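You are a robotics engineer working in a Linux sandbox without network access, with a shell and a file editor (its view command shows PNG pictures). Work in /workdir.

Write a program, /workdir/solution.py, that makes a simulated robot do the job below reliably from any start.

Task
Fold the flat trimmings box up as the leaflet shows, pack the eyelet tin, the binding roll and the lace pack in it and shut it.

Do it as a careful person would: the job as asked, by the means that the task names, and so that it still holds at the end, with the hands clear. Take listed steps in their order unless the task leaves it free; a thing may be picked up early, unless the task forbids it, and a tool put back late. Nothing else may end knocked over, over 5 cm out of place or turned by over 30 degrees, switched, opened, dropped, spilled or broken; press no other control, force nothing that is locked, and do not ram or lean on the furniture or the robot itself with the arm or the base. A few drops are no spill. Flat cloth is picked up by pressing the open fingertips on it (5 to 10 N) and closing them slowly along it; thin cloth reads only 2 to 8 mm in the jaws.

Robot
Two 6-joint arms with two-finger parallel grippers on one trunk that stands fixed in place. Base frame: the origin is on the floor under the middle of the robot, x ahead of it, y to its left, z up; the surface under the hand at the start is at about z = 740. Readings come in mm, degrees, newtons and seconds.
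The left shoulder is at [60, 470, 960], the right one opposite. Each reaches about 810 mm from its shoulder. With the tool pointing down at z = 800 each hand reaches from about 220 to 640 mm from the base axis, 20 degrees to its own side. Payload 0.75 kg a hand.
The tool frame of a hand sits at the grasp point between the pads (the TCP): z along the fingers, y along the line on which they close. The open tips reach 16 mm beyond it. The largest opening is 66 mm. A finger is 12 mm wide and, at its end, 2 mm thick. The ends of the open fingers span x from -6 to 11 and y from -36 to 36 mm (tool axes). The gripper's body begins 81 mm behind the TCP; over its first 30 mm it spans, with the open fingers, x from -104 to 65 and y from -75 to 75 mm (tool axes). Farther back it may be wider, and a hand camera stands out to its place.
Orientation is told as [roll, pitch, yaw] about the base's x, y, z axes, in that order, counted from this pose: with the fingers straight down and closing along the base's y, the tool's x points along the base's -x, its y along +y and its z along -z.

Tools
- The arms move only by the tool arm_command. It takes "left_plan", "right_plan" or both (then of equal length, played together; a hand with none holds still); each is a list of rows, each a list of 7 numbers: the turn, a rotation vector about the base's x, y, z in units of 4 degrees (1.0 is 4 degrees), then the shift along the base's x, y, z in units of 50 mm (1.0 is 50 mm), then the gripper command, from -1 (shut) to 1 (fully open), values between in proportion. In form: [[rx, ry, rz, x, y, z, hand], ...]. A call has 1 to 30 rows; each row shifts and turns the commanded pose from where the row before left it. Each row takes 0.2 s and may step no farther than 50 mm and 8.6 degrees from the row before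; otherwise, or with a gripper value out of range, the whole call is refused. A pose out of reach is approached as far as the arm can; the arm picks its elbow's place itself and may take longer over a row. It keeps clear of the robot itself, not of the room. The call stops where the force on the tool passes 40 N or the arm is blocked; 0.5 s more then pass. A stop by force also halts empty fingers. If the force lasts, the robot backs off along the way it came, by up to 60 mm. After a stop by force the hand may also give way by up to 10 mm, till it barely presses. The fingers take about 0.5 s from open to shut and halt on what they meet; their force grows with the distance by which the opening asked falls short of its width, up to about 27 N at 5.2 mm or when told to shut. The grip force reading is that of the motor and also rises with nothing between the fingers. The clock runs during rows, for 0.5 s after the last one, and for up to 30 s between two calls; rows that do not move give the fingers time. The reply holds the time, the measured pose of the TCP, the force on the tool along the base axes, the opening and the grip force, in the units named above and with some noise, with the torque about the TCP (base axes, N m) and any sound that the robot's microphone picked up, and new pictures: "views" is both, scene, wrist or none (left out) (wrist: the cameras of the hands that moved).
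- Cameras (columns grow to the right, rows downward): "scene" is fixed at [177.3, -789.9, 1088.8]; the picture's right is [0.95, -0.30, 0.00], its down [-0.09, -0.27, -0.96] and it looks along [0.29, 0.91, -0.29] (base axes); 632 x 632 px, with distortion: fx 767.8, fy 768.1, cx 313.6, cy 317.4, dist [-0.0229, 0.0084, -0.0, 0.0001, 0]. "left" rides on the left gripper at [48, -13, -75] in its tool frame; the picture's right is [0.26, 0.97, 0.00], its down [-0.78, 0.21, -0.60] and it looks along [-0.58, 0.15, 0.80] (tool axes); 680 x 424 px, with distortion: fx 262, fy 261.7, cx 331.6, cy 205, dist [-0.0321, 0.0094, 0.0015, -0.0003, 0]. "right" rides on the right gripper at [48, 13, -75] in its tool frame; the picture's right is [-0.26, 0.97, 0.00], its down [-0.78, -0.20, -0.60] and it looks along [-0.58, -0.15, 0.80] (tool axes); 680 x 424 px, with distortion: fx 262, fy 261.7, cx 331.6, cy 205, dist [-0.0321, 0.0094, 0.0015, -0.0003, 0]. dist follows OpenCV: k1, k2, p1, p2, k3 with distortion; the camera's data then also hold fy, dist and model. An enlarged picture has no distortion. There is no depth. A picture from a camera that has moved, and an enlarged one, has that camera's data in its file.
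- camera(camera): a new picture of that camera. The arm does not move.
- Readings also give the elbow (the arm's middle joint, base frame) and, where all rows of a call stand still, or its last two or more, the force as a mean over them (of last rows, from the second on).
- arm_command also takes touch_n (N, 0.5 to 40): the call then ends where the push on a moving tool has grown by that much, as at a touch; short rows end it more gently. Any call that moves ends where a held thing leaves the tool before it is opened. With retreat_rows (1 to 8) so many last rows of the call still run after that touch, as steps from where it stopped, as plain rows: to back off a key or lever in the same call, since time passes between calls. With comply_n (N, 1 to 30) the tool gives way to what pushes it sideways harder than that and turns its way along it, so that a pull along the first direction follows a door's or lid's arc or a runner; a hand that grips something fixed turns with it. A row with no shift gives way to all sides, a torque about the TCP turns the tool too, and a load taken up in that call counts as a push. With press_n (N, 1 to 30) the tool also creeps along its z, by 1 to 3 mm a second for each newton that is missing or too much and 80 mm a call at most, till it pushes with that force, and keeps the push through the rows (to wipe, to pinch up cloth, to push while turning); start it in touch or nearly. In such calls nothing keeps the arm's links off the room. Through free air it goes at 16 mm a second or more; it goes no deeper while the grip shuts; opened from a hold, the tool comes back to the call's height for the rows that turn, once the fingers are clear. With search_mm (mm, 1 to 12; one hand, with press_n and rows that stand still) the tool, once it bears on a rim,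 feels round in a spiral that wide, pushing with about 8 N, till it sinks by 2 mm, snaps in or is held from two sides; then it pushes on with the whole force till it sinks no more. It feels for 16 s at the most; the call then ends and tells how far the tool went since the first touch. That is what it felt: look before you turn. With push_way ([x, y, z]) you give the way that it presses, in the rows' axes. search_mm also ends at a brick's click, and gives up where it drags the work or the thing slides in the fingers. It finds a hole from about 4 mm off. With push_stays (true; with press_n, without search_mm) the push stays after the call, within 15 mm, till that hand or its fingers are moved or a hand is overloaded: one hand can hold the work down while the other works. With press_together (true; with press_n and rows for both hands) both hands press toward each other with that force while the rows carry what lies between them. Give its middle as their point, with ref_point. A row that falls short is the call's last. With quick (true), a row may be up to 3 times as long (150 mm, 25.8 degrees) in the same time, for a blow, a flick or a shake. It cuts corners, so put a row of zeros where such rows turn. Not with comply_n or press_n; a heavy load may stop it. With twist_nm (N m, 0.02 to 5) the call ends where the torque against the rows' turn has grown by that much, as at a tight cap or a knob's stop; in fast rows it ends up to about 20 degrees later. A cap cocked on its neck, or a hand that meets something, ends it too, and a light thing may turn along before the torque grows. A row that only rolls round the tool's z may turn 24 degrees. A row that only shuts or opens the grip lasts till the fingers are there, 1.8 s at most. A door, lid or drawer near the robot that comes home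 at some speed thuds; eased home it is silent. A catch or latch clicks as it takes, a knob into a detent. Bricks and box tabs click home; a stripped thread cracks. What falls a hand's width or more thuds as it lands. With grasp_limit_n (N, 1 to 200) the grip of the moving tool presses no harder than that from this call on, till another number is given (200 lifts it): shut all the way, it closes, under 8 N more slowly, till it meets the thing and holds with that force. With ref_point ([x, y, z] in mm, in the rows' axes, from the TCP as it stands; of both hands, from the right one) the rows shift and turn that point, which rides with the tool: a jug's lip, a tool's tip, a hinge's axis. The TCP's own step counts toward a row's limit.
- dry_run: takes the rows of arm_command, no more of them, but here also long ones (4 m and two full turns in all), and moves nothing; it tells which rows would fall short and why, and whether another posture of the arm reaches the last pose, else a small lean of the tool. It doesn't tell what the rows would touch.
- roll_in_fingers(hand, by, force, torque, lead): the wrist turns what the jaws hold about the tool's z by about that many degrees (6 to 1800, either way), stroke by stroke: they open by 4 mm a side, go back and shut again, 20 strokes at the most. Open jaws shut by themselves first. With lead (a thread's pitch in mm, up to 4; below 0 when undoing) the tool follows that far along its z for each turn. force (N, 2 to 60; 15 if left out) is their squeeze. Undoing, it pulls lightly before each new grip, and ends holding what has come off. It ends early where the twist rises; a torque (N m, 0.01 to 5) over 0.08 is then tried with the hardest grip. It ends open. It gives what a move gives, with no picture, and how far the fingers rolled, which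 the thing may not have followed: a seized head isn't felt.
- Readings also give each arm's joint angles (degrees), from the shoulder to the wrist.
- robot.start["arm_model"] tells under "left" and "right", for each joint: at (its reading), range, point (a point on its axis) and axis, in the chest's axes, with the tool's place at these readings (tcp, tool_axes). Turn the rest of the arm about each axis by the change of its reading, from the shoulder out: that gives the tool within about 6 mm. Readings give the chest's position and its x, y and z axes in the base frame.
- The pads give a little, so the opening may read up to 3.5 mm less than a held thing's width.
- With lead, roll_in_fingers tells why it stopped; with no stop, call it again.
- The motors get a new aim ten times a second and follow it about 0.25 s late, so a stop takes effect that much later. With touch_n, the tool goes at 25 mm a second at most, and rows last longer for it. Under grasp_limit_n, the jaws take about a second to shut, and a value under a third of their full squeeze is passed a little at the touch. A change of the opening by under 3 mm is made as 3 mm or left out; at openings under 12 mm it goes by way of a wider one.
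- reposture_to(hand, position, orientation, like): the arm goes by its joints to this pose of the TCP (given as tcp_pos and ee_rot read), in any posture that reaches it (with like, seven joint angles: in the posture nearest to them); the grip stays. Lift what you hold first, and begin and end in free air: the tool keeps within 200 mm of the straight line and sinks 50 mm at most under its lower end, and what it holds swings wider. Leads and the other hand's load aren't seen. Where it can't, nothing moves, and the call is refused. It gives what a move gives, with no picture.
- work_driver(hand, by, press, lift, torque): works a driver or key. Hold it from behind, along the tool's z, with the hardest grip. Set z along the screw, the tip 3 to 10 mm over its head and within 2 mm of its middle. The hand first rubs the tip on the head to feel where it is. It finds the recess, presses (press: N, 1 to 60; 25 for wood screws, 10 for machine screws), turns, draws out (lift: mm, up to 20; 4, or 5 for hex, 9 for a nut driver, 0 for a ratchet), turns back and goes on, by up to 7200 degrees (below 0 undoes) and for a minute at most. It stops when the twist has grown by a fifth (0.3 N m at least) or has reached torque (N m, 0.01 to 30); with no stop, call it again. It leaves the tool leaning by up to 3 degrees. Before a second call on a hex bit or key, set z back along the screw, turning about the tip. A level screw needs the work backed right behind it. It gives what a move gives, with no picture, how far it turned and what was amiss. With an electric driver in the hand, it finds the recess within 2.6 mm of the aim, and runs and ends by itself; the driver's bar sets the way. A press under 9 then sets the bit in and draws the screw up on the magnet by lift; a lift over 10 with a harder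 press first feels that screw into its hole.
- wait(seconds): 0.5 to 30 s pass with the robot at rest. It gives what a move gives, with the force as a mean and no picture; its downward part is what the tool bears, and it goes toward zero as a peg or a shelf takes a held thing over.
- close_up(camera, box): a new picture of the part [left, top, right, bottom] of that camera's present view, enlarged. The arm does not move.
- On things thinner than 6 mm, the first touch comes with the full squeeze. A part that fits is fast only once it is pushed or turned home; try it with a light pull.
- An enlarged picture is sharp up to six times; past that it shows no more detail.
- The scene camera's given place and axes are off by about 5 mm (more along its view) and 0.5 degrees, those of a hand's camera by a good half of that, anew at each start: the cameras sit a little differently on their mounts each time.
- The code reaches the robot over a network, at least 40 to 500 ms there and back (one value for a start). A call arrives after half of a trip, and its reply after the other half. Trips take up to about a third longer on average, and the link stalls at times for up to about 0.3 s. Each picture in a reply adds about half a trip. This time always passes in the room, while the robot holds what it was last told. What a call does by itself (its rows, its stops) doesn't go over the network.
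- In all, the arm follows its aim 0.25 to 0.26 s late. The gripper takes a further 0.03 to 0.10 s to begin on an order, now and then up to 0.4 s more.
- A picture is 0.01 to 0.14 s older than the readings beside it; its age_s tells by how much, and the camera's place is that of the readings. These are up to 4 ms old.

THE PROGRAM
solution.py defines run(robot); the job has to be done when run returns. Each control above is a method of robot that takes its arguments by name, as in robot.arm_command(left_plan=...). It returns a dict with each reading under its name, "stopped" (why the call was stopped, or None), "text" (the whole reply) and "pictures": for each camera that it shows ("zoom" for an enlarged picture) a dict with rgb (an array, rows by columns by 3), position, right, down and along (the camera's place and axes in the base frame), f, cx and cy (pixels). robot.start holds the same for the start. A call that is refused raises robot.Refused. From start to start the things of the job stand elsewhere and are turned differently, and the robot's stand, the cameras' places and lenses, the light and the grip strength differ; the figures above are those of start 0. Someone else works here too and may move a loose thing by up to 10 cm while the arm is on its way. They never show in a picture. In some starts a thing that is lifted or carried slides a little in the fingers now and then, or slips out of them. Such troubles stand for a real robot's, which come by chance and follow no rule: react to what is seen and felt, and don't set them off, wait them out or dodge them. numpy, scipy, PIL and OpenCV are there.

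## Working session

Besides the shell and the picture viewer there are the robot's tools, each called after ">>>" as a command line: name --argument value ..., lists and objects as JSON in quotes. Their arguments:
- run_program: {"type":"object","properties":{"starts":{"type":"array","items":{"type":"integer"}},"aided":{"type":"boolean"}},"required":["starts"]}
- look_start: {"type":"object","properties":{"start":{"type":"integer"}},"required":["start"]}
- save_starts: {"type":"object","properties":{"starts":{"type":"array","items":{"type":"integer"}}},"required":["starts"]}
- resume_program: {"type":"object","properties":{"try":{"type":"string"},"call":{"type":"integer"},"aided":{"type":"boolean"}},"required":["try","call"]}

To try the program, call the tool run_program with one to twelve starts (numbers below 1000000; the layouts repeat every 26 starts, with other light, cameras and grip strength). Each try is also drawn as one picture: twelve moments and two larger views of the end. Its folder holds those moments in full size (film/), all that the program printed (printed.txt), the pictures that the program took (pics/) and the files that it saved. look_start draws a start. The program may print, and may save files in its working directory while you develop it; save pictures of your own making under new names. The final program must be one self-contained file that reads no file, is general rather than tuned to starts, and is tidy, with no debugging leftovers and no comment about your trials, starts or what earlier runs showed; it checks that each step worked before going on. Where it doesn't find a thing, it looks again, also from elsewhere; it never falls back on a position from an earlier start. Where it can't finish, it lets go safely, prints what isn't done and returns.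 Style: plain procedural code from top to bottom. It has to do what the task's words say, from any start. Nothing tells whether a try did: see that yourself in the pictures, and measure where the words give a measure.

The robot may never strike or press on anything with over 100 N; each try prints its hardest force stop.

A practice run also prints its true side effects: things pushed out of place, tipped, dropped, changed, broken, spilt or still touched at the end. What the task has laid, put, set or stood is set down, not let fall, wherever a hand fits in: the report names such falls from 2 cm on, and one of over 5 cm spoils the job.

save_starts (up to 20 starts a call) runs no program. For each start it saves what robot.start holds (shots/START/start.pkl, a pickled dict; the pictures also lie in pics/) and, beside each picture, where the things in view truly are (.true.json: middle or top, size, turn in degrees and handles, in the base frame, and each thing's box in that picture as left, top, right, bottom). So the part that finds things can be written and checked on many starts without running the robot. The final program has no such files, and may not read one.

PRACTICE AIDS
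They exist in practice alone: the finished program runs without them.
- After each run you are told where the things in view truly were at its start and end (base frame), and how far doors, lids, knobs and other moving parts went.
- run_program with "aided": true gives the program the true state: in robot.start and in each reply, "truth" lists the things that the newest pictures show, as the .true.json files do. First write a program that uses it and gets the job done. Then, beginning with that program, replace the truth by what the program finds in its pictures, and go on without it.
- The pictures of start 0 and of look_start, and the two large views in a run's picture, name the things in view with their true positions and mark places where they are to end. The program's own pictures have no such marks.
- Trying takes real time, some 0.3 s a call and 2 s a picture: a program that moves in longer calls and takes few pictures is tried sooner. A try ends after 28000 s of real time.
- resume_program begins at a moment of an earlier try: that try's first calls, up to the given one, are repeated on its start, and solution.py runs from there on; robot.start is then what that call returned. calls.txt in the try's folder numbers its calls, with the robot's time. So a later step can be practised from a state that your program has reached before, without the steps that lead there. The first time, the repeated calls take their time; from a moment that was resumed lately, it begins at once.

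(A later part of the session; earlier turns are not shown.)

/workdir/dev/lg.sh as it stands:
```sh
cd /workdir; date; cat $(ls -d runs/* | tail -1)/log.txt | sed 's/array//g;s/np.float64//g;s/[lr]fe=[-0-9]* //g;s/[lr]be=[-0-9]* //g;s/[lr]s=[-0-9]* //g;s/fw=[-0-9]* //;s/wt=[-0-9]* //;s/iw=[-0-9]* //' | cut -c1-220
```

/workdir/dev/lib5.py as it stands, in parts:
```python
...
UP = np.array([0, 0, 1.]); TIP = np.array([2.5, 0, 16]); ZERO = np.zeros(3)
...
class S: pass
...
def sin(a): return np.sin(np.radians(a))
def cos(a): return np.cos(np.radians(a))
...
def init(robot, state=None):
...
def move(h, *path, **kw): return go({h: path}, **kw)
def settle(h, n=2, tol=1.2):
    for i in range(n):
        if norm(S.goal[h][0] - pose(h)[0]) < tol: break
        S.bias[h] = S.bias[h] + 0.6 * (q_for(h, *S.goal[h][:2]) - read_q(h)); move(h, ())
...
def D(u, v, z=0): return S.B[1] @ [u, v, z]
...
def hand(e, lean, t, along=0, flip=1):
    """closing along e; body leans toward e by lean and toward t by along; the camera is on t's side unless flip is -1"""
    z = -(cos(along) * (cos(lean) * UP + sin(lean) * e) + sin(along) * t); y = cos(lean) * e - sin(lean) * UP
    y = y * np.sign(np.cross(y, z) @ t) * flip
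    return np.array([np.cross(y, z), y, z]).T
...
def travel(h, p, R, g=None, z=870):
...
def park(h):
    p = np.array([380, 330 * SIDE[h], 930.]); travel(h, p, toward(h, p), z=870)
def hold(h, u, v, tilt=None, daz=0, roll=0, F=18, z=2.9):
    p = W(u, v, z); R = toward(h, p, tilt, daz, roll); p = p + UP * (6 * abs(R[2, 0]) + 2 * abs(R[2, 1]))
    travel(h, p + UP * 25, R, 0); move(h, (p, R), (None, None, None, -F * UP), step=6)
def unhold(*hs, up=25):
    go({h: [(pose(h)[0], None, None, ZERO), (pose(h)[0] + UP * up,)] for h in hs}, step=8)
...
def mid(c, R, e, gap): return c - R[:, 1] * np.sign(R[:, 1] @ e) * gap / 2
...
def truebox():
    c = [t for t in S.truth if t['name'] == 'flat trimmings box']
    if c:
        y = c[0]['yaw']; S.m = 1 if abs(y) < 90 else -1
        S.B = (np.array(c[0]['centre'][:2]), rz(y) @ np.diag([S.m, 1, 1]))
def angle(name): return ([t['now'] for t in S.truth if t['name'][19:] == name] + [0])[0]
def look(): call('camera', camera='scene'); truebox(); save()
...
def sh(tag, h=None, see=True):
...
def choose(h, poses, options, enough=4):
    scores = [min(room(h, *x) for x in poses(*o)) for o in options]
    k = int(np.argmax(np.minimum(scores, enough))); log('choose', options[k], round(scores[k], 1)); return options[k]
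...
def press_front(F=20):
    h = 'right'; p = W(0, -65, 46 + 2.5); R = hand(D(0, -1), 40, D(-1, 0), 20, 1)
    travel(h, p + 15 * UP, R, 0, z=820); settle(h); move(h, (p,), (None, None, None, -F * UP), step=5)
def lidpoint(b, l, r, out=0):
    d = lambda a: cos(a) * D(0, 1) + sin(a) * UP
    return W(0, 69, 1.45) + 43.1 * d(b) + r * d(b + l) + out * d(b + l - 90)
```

>>> resume_program --try "077_start15" --call 635 --aided true

```text
start 15: the program crashed; ended at 1090 s after 18 calls; force stops 1, the hardest at 40 N; side effects: trim box roll is still touched; trim box lid is still touched; picture: runs/078_start15/film.png
truly, at the start (base frame, mm): flat trimmings box middle [474.0, -16.0, 741.0], turned -10.0 degrees; eyelet tin middle [379.0, 342.0, 748.0], turned -113.0 degrees; flat trimmings box inside top [475.0, -15.0, 743.0], turned -10.0 degrees; binding roll middle [629.0, 287.0, 748.0], turned 77.0 degrees; lace pack middle [426.0, -299.0, 748.0], turned 54.0 degrees; flat trimmings box lid flap middle [517.0, 238.0, 741.0], turned to 0.0 degrees (shut 90.0, open 0.0); flat trimmings box left lid wing middle [402.0, 177.0, 741.0], turned to 0.0 degrees (shut 90.0, open 0.0); flat trimmings box left front ear middle [348.0, -89.0, 741.0], turned to -0.0 degrees (shut 90.0, open 0.0); flat trimmings box lid middle [504.0, 158.0, 741.0], turned to 0.0 degrees (shut 90.0, open 0.0); flat trimmings box left side middle [363.0, 2.0, 741.0], turned to 0.0 degrees (shut 90.0, open 0.0); flat trimmings box front wall middle [459.0, -106.0, 741.0], turned to -0.0 degrees (shut 90.0, open 0.0); flat trimmings box wall top middle [455.0, -130.0, 741.0], turned to -0.0 degrees (shut 90.0, open 0.0); flat trimmings box inner wall middle [451.0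, -154.0, 741.0], turned to 0.0 degrees (shut 90.0, open 0.0); flat trimmings box left back ear middle [378.0, 91.0, 741.0], turned to 0.0 degrees (shut 90.0, open 0.0); flat trimmings box back wall middle [489.0, 73.0, 741.0], turned to -0.0 degrees (shut 90.0, open 0.0); flat trimmings box right lid wing middle [606.0, 143.0, 741.0], turned to 0.0 degrees (shut 90.0, open 0.0)
truly, at the end (base frame, mm): flat trimmings box middle [422.0, -27.0, 745.0], turned 30.0 degrees; eyelet tin middle [379.0, 342.0, 748.0], turned -113.0 degrees; flat trimmings box inside top [422.0, -26.0, 746.0], turned 30.0 degrees; binding roll middle [629.0, 287.0, 748.0], turned 77.0 degrees; lace pack middle [426.0, -299.0, 748.0], turned 54.0 degrees; flat trimmings box wall top middle [457.0, -86.0, 784.0], turned to 95.0 degrees (shut 90.0, open 0.0); flat trimmings box lid flap middle [324.0, 142.0, 867.0], turned to 60.9 degrees (shut 90.0, open 0.0); flat trimmings box front wall middle [458.0, -88.0, 763.0], turned to 89.6 degrees (shut 90.0, open 0.0); flat trimmings box inner wall middle [454.0, -82.0, 763.0], turned to 84.1 degrees (shut 90.0, open 0.0); flat trimmings box lid middle [344.0, 107.0, 805.0], turned to 30.7 degrees (shut 90.0, open 0.0); flat trimmings box right front ear middle [512.0, -53.0, 763.0], turned to 89.6 degrees (shut 90.0, open 0.0); flat trimmings box right lid wing middle [423.0, 142.0, 818.0], turned to 94.0 degrees (shut 90.0, open 0.0); flat trimmings box left lid wing middle [275.0, 56.0, 818.0], turned to 95.9 degrees (shut 90.0, open 0.0); flat trimmings box left side middle [344.0, -74.0, 766.0], turned to 90.2 degrees (shut 90.0, open 0.0); flat trimmings box right side middle [502.0, 18.0, 766.0], turned to 90.2 degrees (shut 90.0, open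 0.0); flat trimmings box back wall middle [377.0, 50.0, 754.0], turned to 11.6 degrees (shut 90.0, open 0.0)
truly, parts that move: flat trimmings box lid flap turns from 90 (shut) to 0 (open) degrees: 0 at the start, 0 to 114 on the way, 60.9 at the end; flat trimmings box left lid wing turns from 90 (shut) to 0 (open) degrees: 0 at the start, 0 to 96 on the way, 95.9 at the end; flat trimmings box left front ear turns from 90 (shut) to 0 (open) degrees: -0 at the start, -0 to -0 on the way, -0 at the end; flat trimmings box lid turns from 90 (shut) to 0 (open) degrees: 0 at the start, -0.1 to 42.4 on the way, 30.7 at the end; flat trimmings box left side turns from 90 (shut) to 0 (open) degrees: 0 at the start, 0 to 90.3 on the way, 90.2 at the end; flat trimmings box front wall turns from 90 (shut) to 0 (open) degrees: -0 at the start, -0 to 90 on the way, 89.6 at the end; flat trimmings box wall top turns from 90 (shut) to 0 (open) degrees: -0 at the start, -0 to 95 on the way, 95 at the end; flat trimmings box inner wall turns from 90 (shut) to 0 (open) degrees: 0 at the start, 0 to 92.7 on the way, 84.1 at the end
Traceback (most recent call last):
  File "solution.py", line 374, in run
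    move(h,at(b,f),step=10); sh(b,h)
    ~~~~^^^^^^^^^^^^^^^^^^^
  File "solution.py", line 111, in move
    def move(h, *path, **kw): return go({h: path}, **kw)
                                     ~~^^^^^^^^^^^^^^^^^
  File "solution.py", line 91, in go
    if (c < QLO).any() or (c > QHI).any() or margin(h, pk, Rk) < -50: raise RuntimeError('limit %s %s %s' % (h, c, pk))
                                                                      ^^^^^^^^^^^^^^^^^^^^^^^^^^^^^^^^^^^^^^^^^^^^^^^^^
RuntimeError: limit left [ -46.7    7.5  129.5 -109.8    7.6   26.5] [342.5 110.  868.1]
```

```bash
bash /workdir/dev/lg.sh
```

```text
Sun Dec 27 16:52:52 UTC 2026
choose (-1,) -1.7
643 pinched l [  1.3 243.8  14.8] [  1.3 241.7  15.4] err [ 1.7 -2.4  0.1] g 2.2 19.9 rlw=94 lf=73 llw=96 [422 -27 742  30   0]
645 lifted l [  1.  159.8 157. ] [  1.  157.9 156.1] err [ 2.2  2.2 -1.5] g 2.1 19.8 rlw=94 l=42 lf=52 llw=96 [423 -27 747  30   5]
648 let l [  1.2 232.8 144.7] [  1.3 198.8 143.1] err [ 1.6 -0.5 -0.5] g 34.0 0.0 rlw=94 l=16 lf=61 llw=96 [422 -27 741  30   0]
choose (-1,) -6.2
651 behind l [  1.5 234.4   4.6]  err [ 1.9 -0.5 -1. ] g 0.0 15.6 rlw=94 bw=2 l=16 lf=61 llw=96 [422 -27 741  30   0]
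653 35 l [  1.  192.4  96.8]  err [ 1.4  0.1 -2.4] g 0.0 15.3 rlw=94 bw=12 l=31 lf=61 llw=96 [422 -27 745  30   3]
```

```bash
cd /workdir/dev; cat >> lib5.py <<'E'
def raise_back():
    h='left'; e=D(0,1); d=lambda a: cos(a)*e+sin(a)*UP
    hold('right',0,-30,roll=-90,F=18)
    def at(b,lean,s,a,f): return lidpoint(b,min(b,8),128.1)+14*d(90-lean),hand(e,lean,D(s,0),a,f)
    o=choose(h,lambda *o:[at(b,12-b*0.5,*o) for b in (0,20,40,58)],[(s,a,f) for a in (0,10,20) for s in (1,-1) for f in (1,-1)],6)
    p,R=at(0,12,*o); travel(h,p-45*R[:,2],R,34,z=830); move(h,(p,R),step=8); move(h,(None,None,0),(),()); sh('pinched',h)
    move(h,*[at(b,12-b*0.5,*o)+(None,1.5*d(b)) for b in (5,10,20,30,40,50,58)],step=12); sh('lifted',h)
    move(h,*[at(b,12-b*0.5,*o)+(None,ZERO) for b in (40,27)],step=12); move(h,(None,None,40),(),(S.goal[h][0]-45*S.goal[h][1][:,2],),step=12); sh('let',h)
    b0=angle('back wall'); l0=angle('lid')
    def at(b,s,a,f):
        l=min(l0+(b-b0)*0.5,10); return lidpoint(b,l,128.1,1.5)-np.interp(b,[b0,60,90],[26,18,10])*d(max(67,b+l)),hand(e,45,D(s,0),a,f)
    o=choose(h,lambda *o:[at(b,*o) for b in (b0,45,65,90)],[(s,a,f) for a in (0,10,20,25) for s in (1,-1) for f in (1,-1)],6)
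    p,R=at(b0,*o); travel(h,p+30*e,R,0,z=830); move(h,(p,R),step=8); sh('behind',h)
    for b in (45,60,75,85,92):
        move(h,at(b,*o),step=10); sh(b,h)
    move(h,*[at(b,*o) for b in (80,65,50)],(at(50,*o)[0]+30*e,),step=12); sh('rest',h); park(h); unhold('right'); park('right'); look()
def shut():
    h='left'; e=D(0,1); d=lambda a: cos(a)*e+sin(a)*UP
    press_front(); b0=angle('back wall'); l0=angle('lid')
    key=np.array([(b0,l0,105),(70,6,100),(85,10,70),(90,18,48),(90,35,45),(90,52,45),(89,68,45)],float)
    def at(k,s,a,f,gap=65):
        b,l,r=[np.interp(k,range(len(key)),x) for x in key.T]; R=hand(e,45,D(s,0),a,f)
        B=lidpoint(b,l,128.1,1.5)-(128.1-r)*d(max(67,b+l))+2*d(b+l-90)*np.clip((135-b-l)/45,0,1)+6*sin(a)*max(-cos(b+l),0)*UP
        return mid(B,R,-e,gap),R,gap
    o=choose(h,lambda *o:[at(k,*o) for k in (0,1,3,6)],[(s,a,f) for a in (0,10,20,25) for s in (1,-1) for f in (1,-1)],6)
    p,R,g=at(0,*o); travel(h,p+30*e,R,g,z=830); move(h,(p,R),step=8); sh('behind',h)
    for k in range(1,7):
        move(h,at(k-0.5,*o),at(k,*o),step=8); settle(h,1); sh(k,h)
E
cat > e51.py <<'E'
def run(robot):
    init(robot,'/workdir/runs/077_start15/state635.pkl'); truebox(); S.verbose=0
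    raise_back(); shut()
E
cat lib5.py e51.py > ../solution.py
```

```text
(no output)
```

>>> resume_program --try "077_start15" --call 635 --aided true

```text
start 15: the program ran to its end; ended at 1146 s after 54 calls; force stops 0; side effects: trim box roll is still touched; trim box lid is still touched; trim box flap is still touched; picture: runs/079_start15/film.png
truly, at the start (base frame, mm): flat trimmings box middle [474.0, -16.0, 741.0], turned -10.0 degrees; eyelet tin middle [379.0, 342.0, 748.0], turned -113.0 degrees; flat trimmings box inside top [475.0, -15.0, 743.0], turned -10.0 degrees; binding roll middle [629.0, 287.0, 748.0], turned 77.0 degrees; lace pack middle [426.0, -299.0, 748.0], turned 54.0 degrees; flat trimmings box lid flap middle [517.0, 238.0, 741.0], turned to 0.0 degrees (shut 90.0, open 0.0); flat trimmings box left lid wing middle [402.0, 177.0, 741.0], turned to 0.0 degrees (shut 90.0, open 0.0); flat trimmings box left front ear middle [348.0, -89.0, 741.0], turned to -0.0 degrees (shut 90.0, open 0.0); flat trimmings box lid middle [504.0, 158.0, 741.0], turned to 0.0 degrees (shut 90.0, open 0.0); flat trimmings box left side middle [363.0, 2.0, 741.0], turned to 0.0 degrees (shut 90.0, open 0.0); flat trimmings box front wall middle [459.0, -106.0, 741.0], turned to -0.0 degrees (shut 90.0, open 0.0); flat trimmings box wall top middle [455.0, -130.0, 741.0], turned to -0.0 degrees (shut 90.0, open 0.0); flat trimmings box inner wall middle [451.0, -154.0, 741.0], turned to 0.0 degrees (shut 90.0, open 0.0); flat trimmings box left back ear middle [378.0, 91.0, 741.0], turned to 0.0 degrees (shut 90.0, open 0.0); flat trimmings box back wall middle [489.0, 73.0, 741.0], turned to -0.0 degrees (shut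 90.0, open 0.0); flat trimmings box right lid wing middle [606.0, 143.0, 741.0], turned to 0.0 degrees (shut 90.0, open 0.0)
truly, at the end (base frame, mm): flat trimmings box middle [423.0, -32.0, 741.0], turned 29.0 degrees; eyelet tin middle [379.0, 342.0, 748.0], turned -113.0 degrees; flat trimmings box inside top [423.0, -30.0, 743.0], turned 29.0 degrees; binding roll middle [629.0, 287.0, 748.0], turned 77.0 degrees; flat trimmings box wall top middle [455.0, -90.0, 784.0], turned to 90.4 degrees (shut 90.0, open 0.0); flat trimmings box back wall middle [390.0, 29.0, 763.0], turned to 91.0 degrees (shut 90.0, open 0.0); flat trimmings box front wall middle [457.0, -93.0, 763.0], turned to 89.3 degrees (shut 90.0, open 0.0); flat trimmings box inner wall middle [453.0, -86.0, 763.0], turned to 88.6 degrees (shut 90.0, open 0.0); flat trimmings box lid flap middle [452.0, -83.0, 840.0], turned to 56.3 degrees (shut 90.0, open 0.0); flat trimmings box lid middle [417.0, -21.0, 816.0], turned to 59.3 degrees (shut 90.0, open 0.0); flat trimmings box right back ear middle [453.0, 55.0, 763.0], turned to 99.1 degrees (shut 90.0, open 0.0); flat trimmings box left back ear middle [335.0, -10.0, 763.0], turned to 98.7 degrees (shut 90.0, open 0.0); flat trimmings box right lid wing middle [498.0, 12.0, 804.0], turned to 93.9 degrees (shut 90.0, open 0.0); flat trimmings box right side middle [504.0, 12.0, 763.0], turned to 89.1 degrees (shut 90.0, open 0.0); flat trimmings box left lid wing middle [348.0, -71.0, 804.0], turned to 95.8 degrees (shut 90.0, open 0.0); leaflet middle [880.0, -48.0, 873.0], turned -90.0 degrees
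truly, parts that move: flat trimmings box lid flap turns from 90 (shut) to 0 (open) degrees: 0 at the start, 0 to 75.7 on the way, 56.3 at the end; flat trimmings box left lid wing turns from 90 (shut) to 0 (open) degrees: 0 at the start, 0 to 95.9 on the way, 95.8 at the end; flat trimmings box left front ear turns from 90 (shut) to 0 (open) degrees: -0 at the start, -0 to -0 on the way, -0 at the end; flat trimmings box lid turns from 90 (shut) to 0 (open) degrees: 0 at the start, 0 to 59.5 on the way, 59.3 at the end; flat trimmings box left side turns from 90 (shut) to 0 (open) degrees: 0 at the start, 0 to 90.2 on the way, 90 at the end; flat trimmings box front wall turns from 90 (shut) to 0 (open) degrees: -0 at the start, -0 to 89.7 on the way, 89.3 at the end; flat trimmings box wall top turns from 90 (shut) to 0 (open) degrees: -0 at the start, -0 to 90.4 on the way, 90.4 at the end; flat trimmings box inner wall turns from 90 (shut) to 0 (open) degrees: 0 at the start, 0 to 92 on the way, 88.6 at the end
```

```bash
bash /workdir/dev/lg.sh
```

```text
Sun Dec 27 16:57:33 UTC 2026
choose (1, 10, 1) 9.5
641 pinched l [  1.8 240.   16.4] [  1.8 242.   15.9] err [ 0.8 -3.8  1. ] g 2.1 19.6 rlw=94 lf=76 llw=96 [421 -28 741  30   0]
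643 lifted l [  1.7 140.9 166.6] [  1.7 142.8 167.2] err [ 0.7  0.3 -1.5] g 2.0 19.8 rlw=94 bw=56 l=10 lf=42 llw=96 [421 -28 741  30   0]
646 let l [  9.4 192.2 150.8] [  9.4 232.3 152. ] err [ 0.5 -0.3 -1.4] g 40.1 0.0 rlw=94 bw=20 lf=59 llw=96 [421 -28 741  30   0]
choose (1, 20, -1) 17.9
649 behind l [  1.6 221.2  34.8]  err [ 0.6 -0.2 -1.5] g 0.0 15.2 rlw=94 bw=20 lf=59 llw=96 [421 -28 741  30   0]
651 45 l [  3.3 167.  114. ]  err [ 2.3 -0.7 -2.6] g 0.0 15.9 rlw=94 bw=47 l=7 lf=59 llw=96 [421 -28 741  30   0]
653 60 l [  3.8 133.3 138.5]  err [ 2.3  1.1 -3.2] g 0.0 15.7 rlw=94 bw=59 l=9 lf=59 llw=96 [421 -29 741  30   0]
655 75 l [  4.4  93.9 154.1]  err [ 2.9 -0.3 -2.5] g 0.0 15.3 rlw=94 bw=75 l=9 lf=59 llw=96 [421 -29 741  30   0]
657 85 l [  5.1  66.2 160.2]  err [ 3.6 -0.5 -0.6] g 0.0 15.4 rlw=94 bw=86 l=9 lf=59 llw=96 [421 -29 741  30   0]
659 92 l [  4.2  46.5 158.5]  err [ 2.7 -0.5 -1.8] g 0.0 15.2 rlw=94 bw=91 l=12 lf=59 llw=96 [421 -29 741  30   0]
661 rest l [  2.3 187.5 125.1]  err [ 0.8  0.7 -1.1] g 0.0 15.6 rlw=94 bw=45 lf=59 llw=96 [421 -29 741  30   0]
choose (1, 20, -1) 13.8
672 behind l [  1.3 238.7  41.6] [  1.3 192.6  87.4] err [ 1.3  0.4 -1.4] g 65.0 0.1 rlw=94 bw=40 lf=59 llw=96 [420 -29 742  30   0]
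675 1 l [ -0.3 156.5  91.8] [ -0.2 110.5 137.5] err [-0.2 -0.8 -0.5] g 64.9 0.1 rlw=94 bw=70 l=4 lf=59 llw=96 [420 -29 742  30   1]
678 2 l [  1.3 115.   69. ] [  1.8  69.2 114.9] err [ 1.5 -0.8  0.3] g 64.9 0.1 rlw=94 bw=87 l=5 lf=59 llw=96 [420 -29 742  30   0]
681 3 l [  0.9 103.7  45.3] [ 1.  58.  91.1] err [ 0.4  0.2 -0.5] g 64.7 0.0 rlw=94 bw=91 l=13 lf=59 llw=96 [420 -30 744  30   2]
683 4 l [ 1.4 91.1 37.6] [ 1.1 45.5 83.7] err [ 0.7 -0.3 -0.1] g 64.8 0.1 rlw=94 bw=91 l=33 lf=59 llw=96 [420 -30 743  30   1]
686 5 l [ 0.5 81.9 28.5] [ 0.8 36.  74.1] err [ 0.1  0.6 -0.7] g 64.7 0.1 rlw=94 bw=91 l=51 lf=59 llw=96 [420 -30 742  30   1]
689 6 l [ 0.9 78.2 21.3] [ 1.2 32.9 66.8] err [ 3.1 -0.5  1.7] g 64.2 0.0 rlw=94 bw=91 l=59 lf=56 llw=96 [423 -32 741  29   0]
```

```bash
cd /workdir/dev; ls -la | tail -70; wc lib5.py; cat e51.py
```

```text
-rw-r--r-- 1 agent agent  1199 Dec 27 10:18 e13.py
-rw-r--r-- 1 agent agent  1882 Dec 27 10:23 e14.py
-rw-r--r-- 1 agent agent   851 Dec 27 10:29 e15.py
-rw-r--r-- 1 agent agent   766 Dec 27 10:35 e16.py
-rw-r--r-- 1 agent agent   859 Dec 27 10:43 e17.py
-rw-r--r-- 1 agent agent  1057 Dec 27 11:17 e18.py
-rw-r--r-- 1 agent agent   812 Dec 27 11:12 e19.py
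-rw-r--r-- 1 agent agent   917 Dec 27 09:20 e2.py
-rw-r--r-- 1 agent agent   844 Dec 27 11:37 e20.py
-rw-r--r-- 1 agent agent   387 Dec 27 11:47 e21.py
-rw-r--r-- 1 agent agent   340 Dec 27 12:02 e22.py
-rw-r--r-- 1 agent agent   906 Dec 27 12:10 e23.py
-rw-r--r-- 1 agent agent   268 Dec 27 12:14 e24.py
-rw-r--r-- 1 agent agent  1168 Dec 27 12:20 e25.py
-rw-r--r-- 1 agent agent  1304 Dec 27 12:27 e26.py
-rw-r--r-- 1 agent agent   219 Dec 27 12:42 e27.py
-rw-r--r-- 1 agent agent  1504 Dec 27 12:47 e28.py
-rw-r--r-- 1 agent agent   727 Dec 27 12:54 e29.py
-rw-r--r-- 1 agent agent  1364 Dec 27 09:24 e3.py
-rw-r--r-- 1 agent agent   261 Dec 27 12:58 e30.py
-rw-r--r-- 1 agent agent   557 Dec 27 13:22 e31.py
-rw-r--r-- 1 agent agent   339 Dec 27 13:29 e32.py
-rw-r--r-- 1 agent agent  1687 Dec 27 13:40 e33.py
-rw-r--r-- 1 agent agent  1782 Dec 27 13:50 e34.py
-rw-r--r-- 1 agent agent  1752 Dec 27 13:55 e35.py
-rw-r--r-- 1 agent agent   890 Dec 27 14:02 e36.py
-rw-r--r-- 1 agent agent   809 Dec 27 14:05 e37.py
-rw-r--r-- 1 agent agent   496 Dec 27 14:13 e38.py
-rw-r--r-- 1 agent agent   298 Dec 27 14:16 e39.py
-rw-r--r-- 1 agent agent  1243 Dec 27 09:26 e4.py
-rw-r--r-- 1 agent agent  1461 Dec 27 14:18 e40.py
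-rw-r--r-- 1 agent agent  1570 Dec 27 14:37 e41.py
-rw-r--r-- 1 agent agent  1184 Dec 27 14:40 e42.py
-rw-r--r-- 1 agent agent  1340 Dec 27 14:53 e43.py
-rw-r--r-- 1 agent agent   516 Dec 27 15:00 e44.py
-rw-r--r-- 1 agent agent   410 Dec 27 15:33 e45.py
-rw-r--r-- 1 agent agent  1513 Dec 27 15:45 e46.py
-rw-r--r-- 1 agent agent   512 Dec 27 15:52 e47.py
-rw-r--r-- 1 agent agent   491 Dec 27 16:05 e48.py
-rw-r--r-- 1 agent agent   365 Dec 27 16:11 e49.py
-rw-r--r-- 1 agent agent  1710 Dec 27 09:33 e5.py
-rw-r--r-- 1 agent agent   590 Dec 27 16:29 e50.py
-rw-r--r-- 1 agent agent   122 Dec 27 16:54 e51.py
-rw-r--r-- 1 agent agent  1272 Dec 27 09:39 e6.py
-rw-r--r-- 1 agent agent  1086 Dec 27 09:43 e7.py
-rw-r--r-- 1 agent agent   958 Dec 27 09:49 e8.py
-rw-r--r-- 1 agent agent   888 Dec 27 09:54 e9.py
-rw-r--r-- 1 agent agent  3507 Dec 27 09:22 fit0.py
-rw-r--r-- 1 agent agent   647 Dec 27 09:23 kin0.py
-rw-r--r-- 1 agent agent   216 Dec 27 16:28 lg.sh
-rw-r--r-- 1 agent agent  2333 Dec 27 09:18 lib0.py
-rw-r--r-- 1 agent agent  4887 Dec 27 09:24 lib1.py
-rw-r--r-- 1 agent agent  7922 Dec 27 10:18 lib2.py
-rw-r--r-- 1 agent agent 12019 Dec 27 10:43 lib3.py
-rw-r--r-- 1 agent agent 17761 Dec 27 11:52 lib4.py
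-rw-r--r-- 1 agent agent 26948 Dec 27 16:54 lib5.py
-rw-r--r-- 1 agent agent   608 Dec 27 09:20 mont.py
-rw-r--r-- 1 agent agent   705 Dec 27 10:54 ped.py
-rw-r--r-- 1 agent agent   773 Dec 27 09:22 t1.py
-rw-r--r-- 1 agent agent  1486 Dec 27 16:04 t10.py
-rw-r--r-- 1 agent agent  1898 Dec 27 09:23 t2.py
-rw-r--r-- 1 agent agent  1483 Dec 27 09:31 t3.py
-rw-r--r-- 1 agent agent   868 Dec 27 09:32 t4.py
-rw-r--r-- 1 agent agent  1192 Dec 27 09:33 t5.py
-rw-r--r-- 1 agent agent  1402 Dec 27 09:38 t6.py
-rw-r--r-- 1 agent agent  1535 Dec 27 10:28 t7.py
-rw-r--r-- 1 agent agent   304 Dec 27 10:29 t8.py
-rw-r--r-- 1 agent agent  1004 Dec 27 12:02 t9.py
-rw-r--r-- 1 agent agent   738 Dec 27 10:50 top.py
-rw-r--r-- 1 agent agent  1184 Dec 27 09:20 vis0.py
  385  4725 26948 lib5.py
def run(robot):
    init(robot,'/workdir/runs/077_start15/state635.pkl'); truebox(); S.verbose=0
    raise_back(); shut()
```

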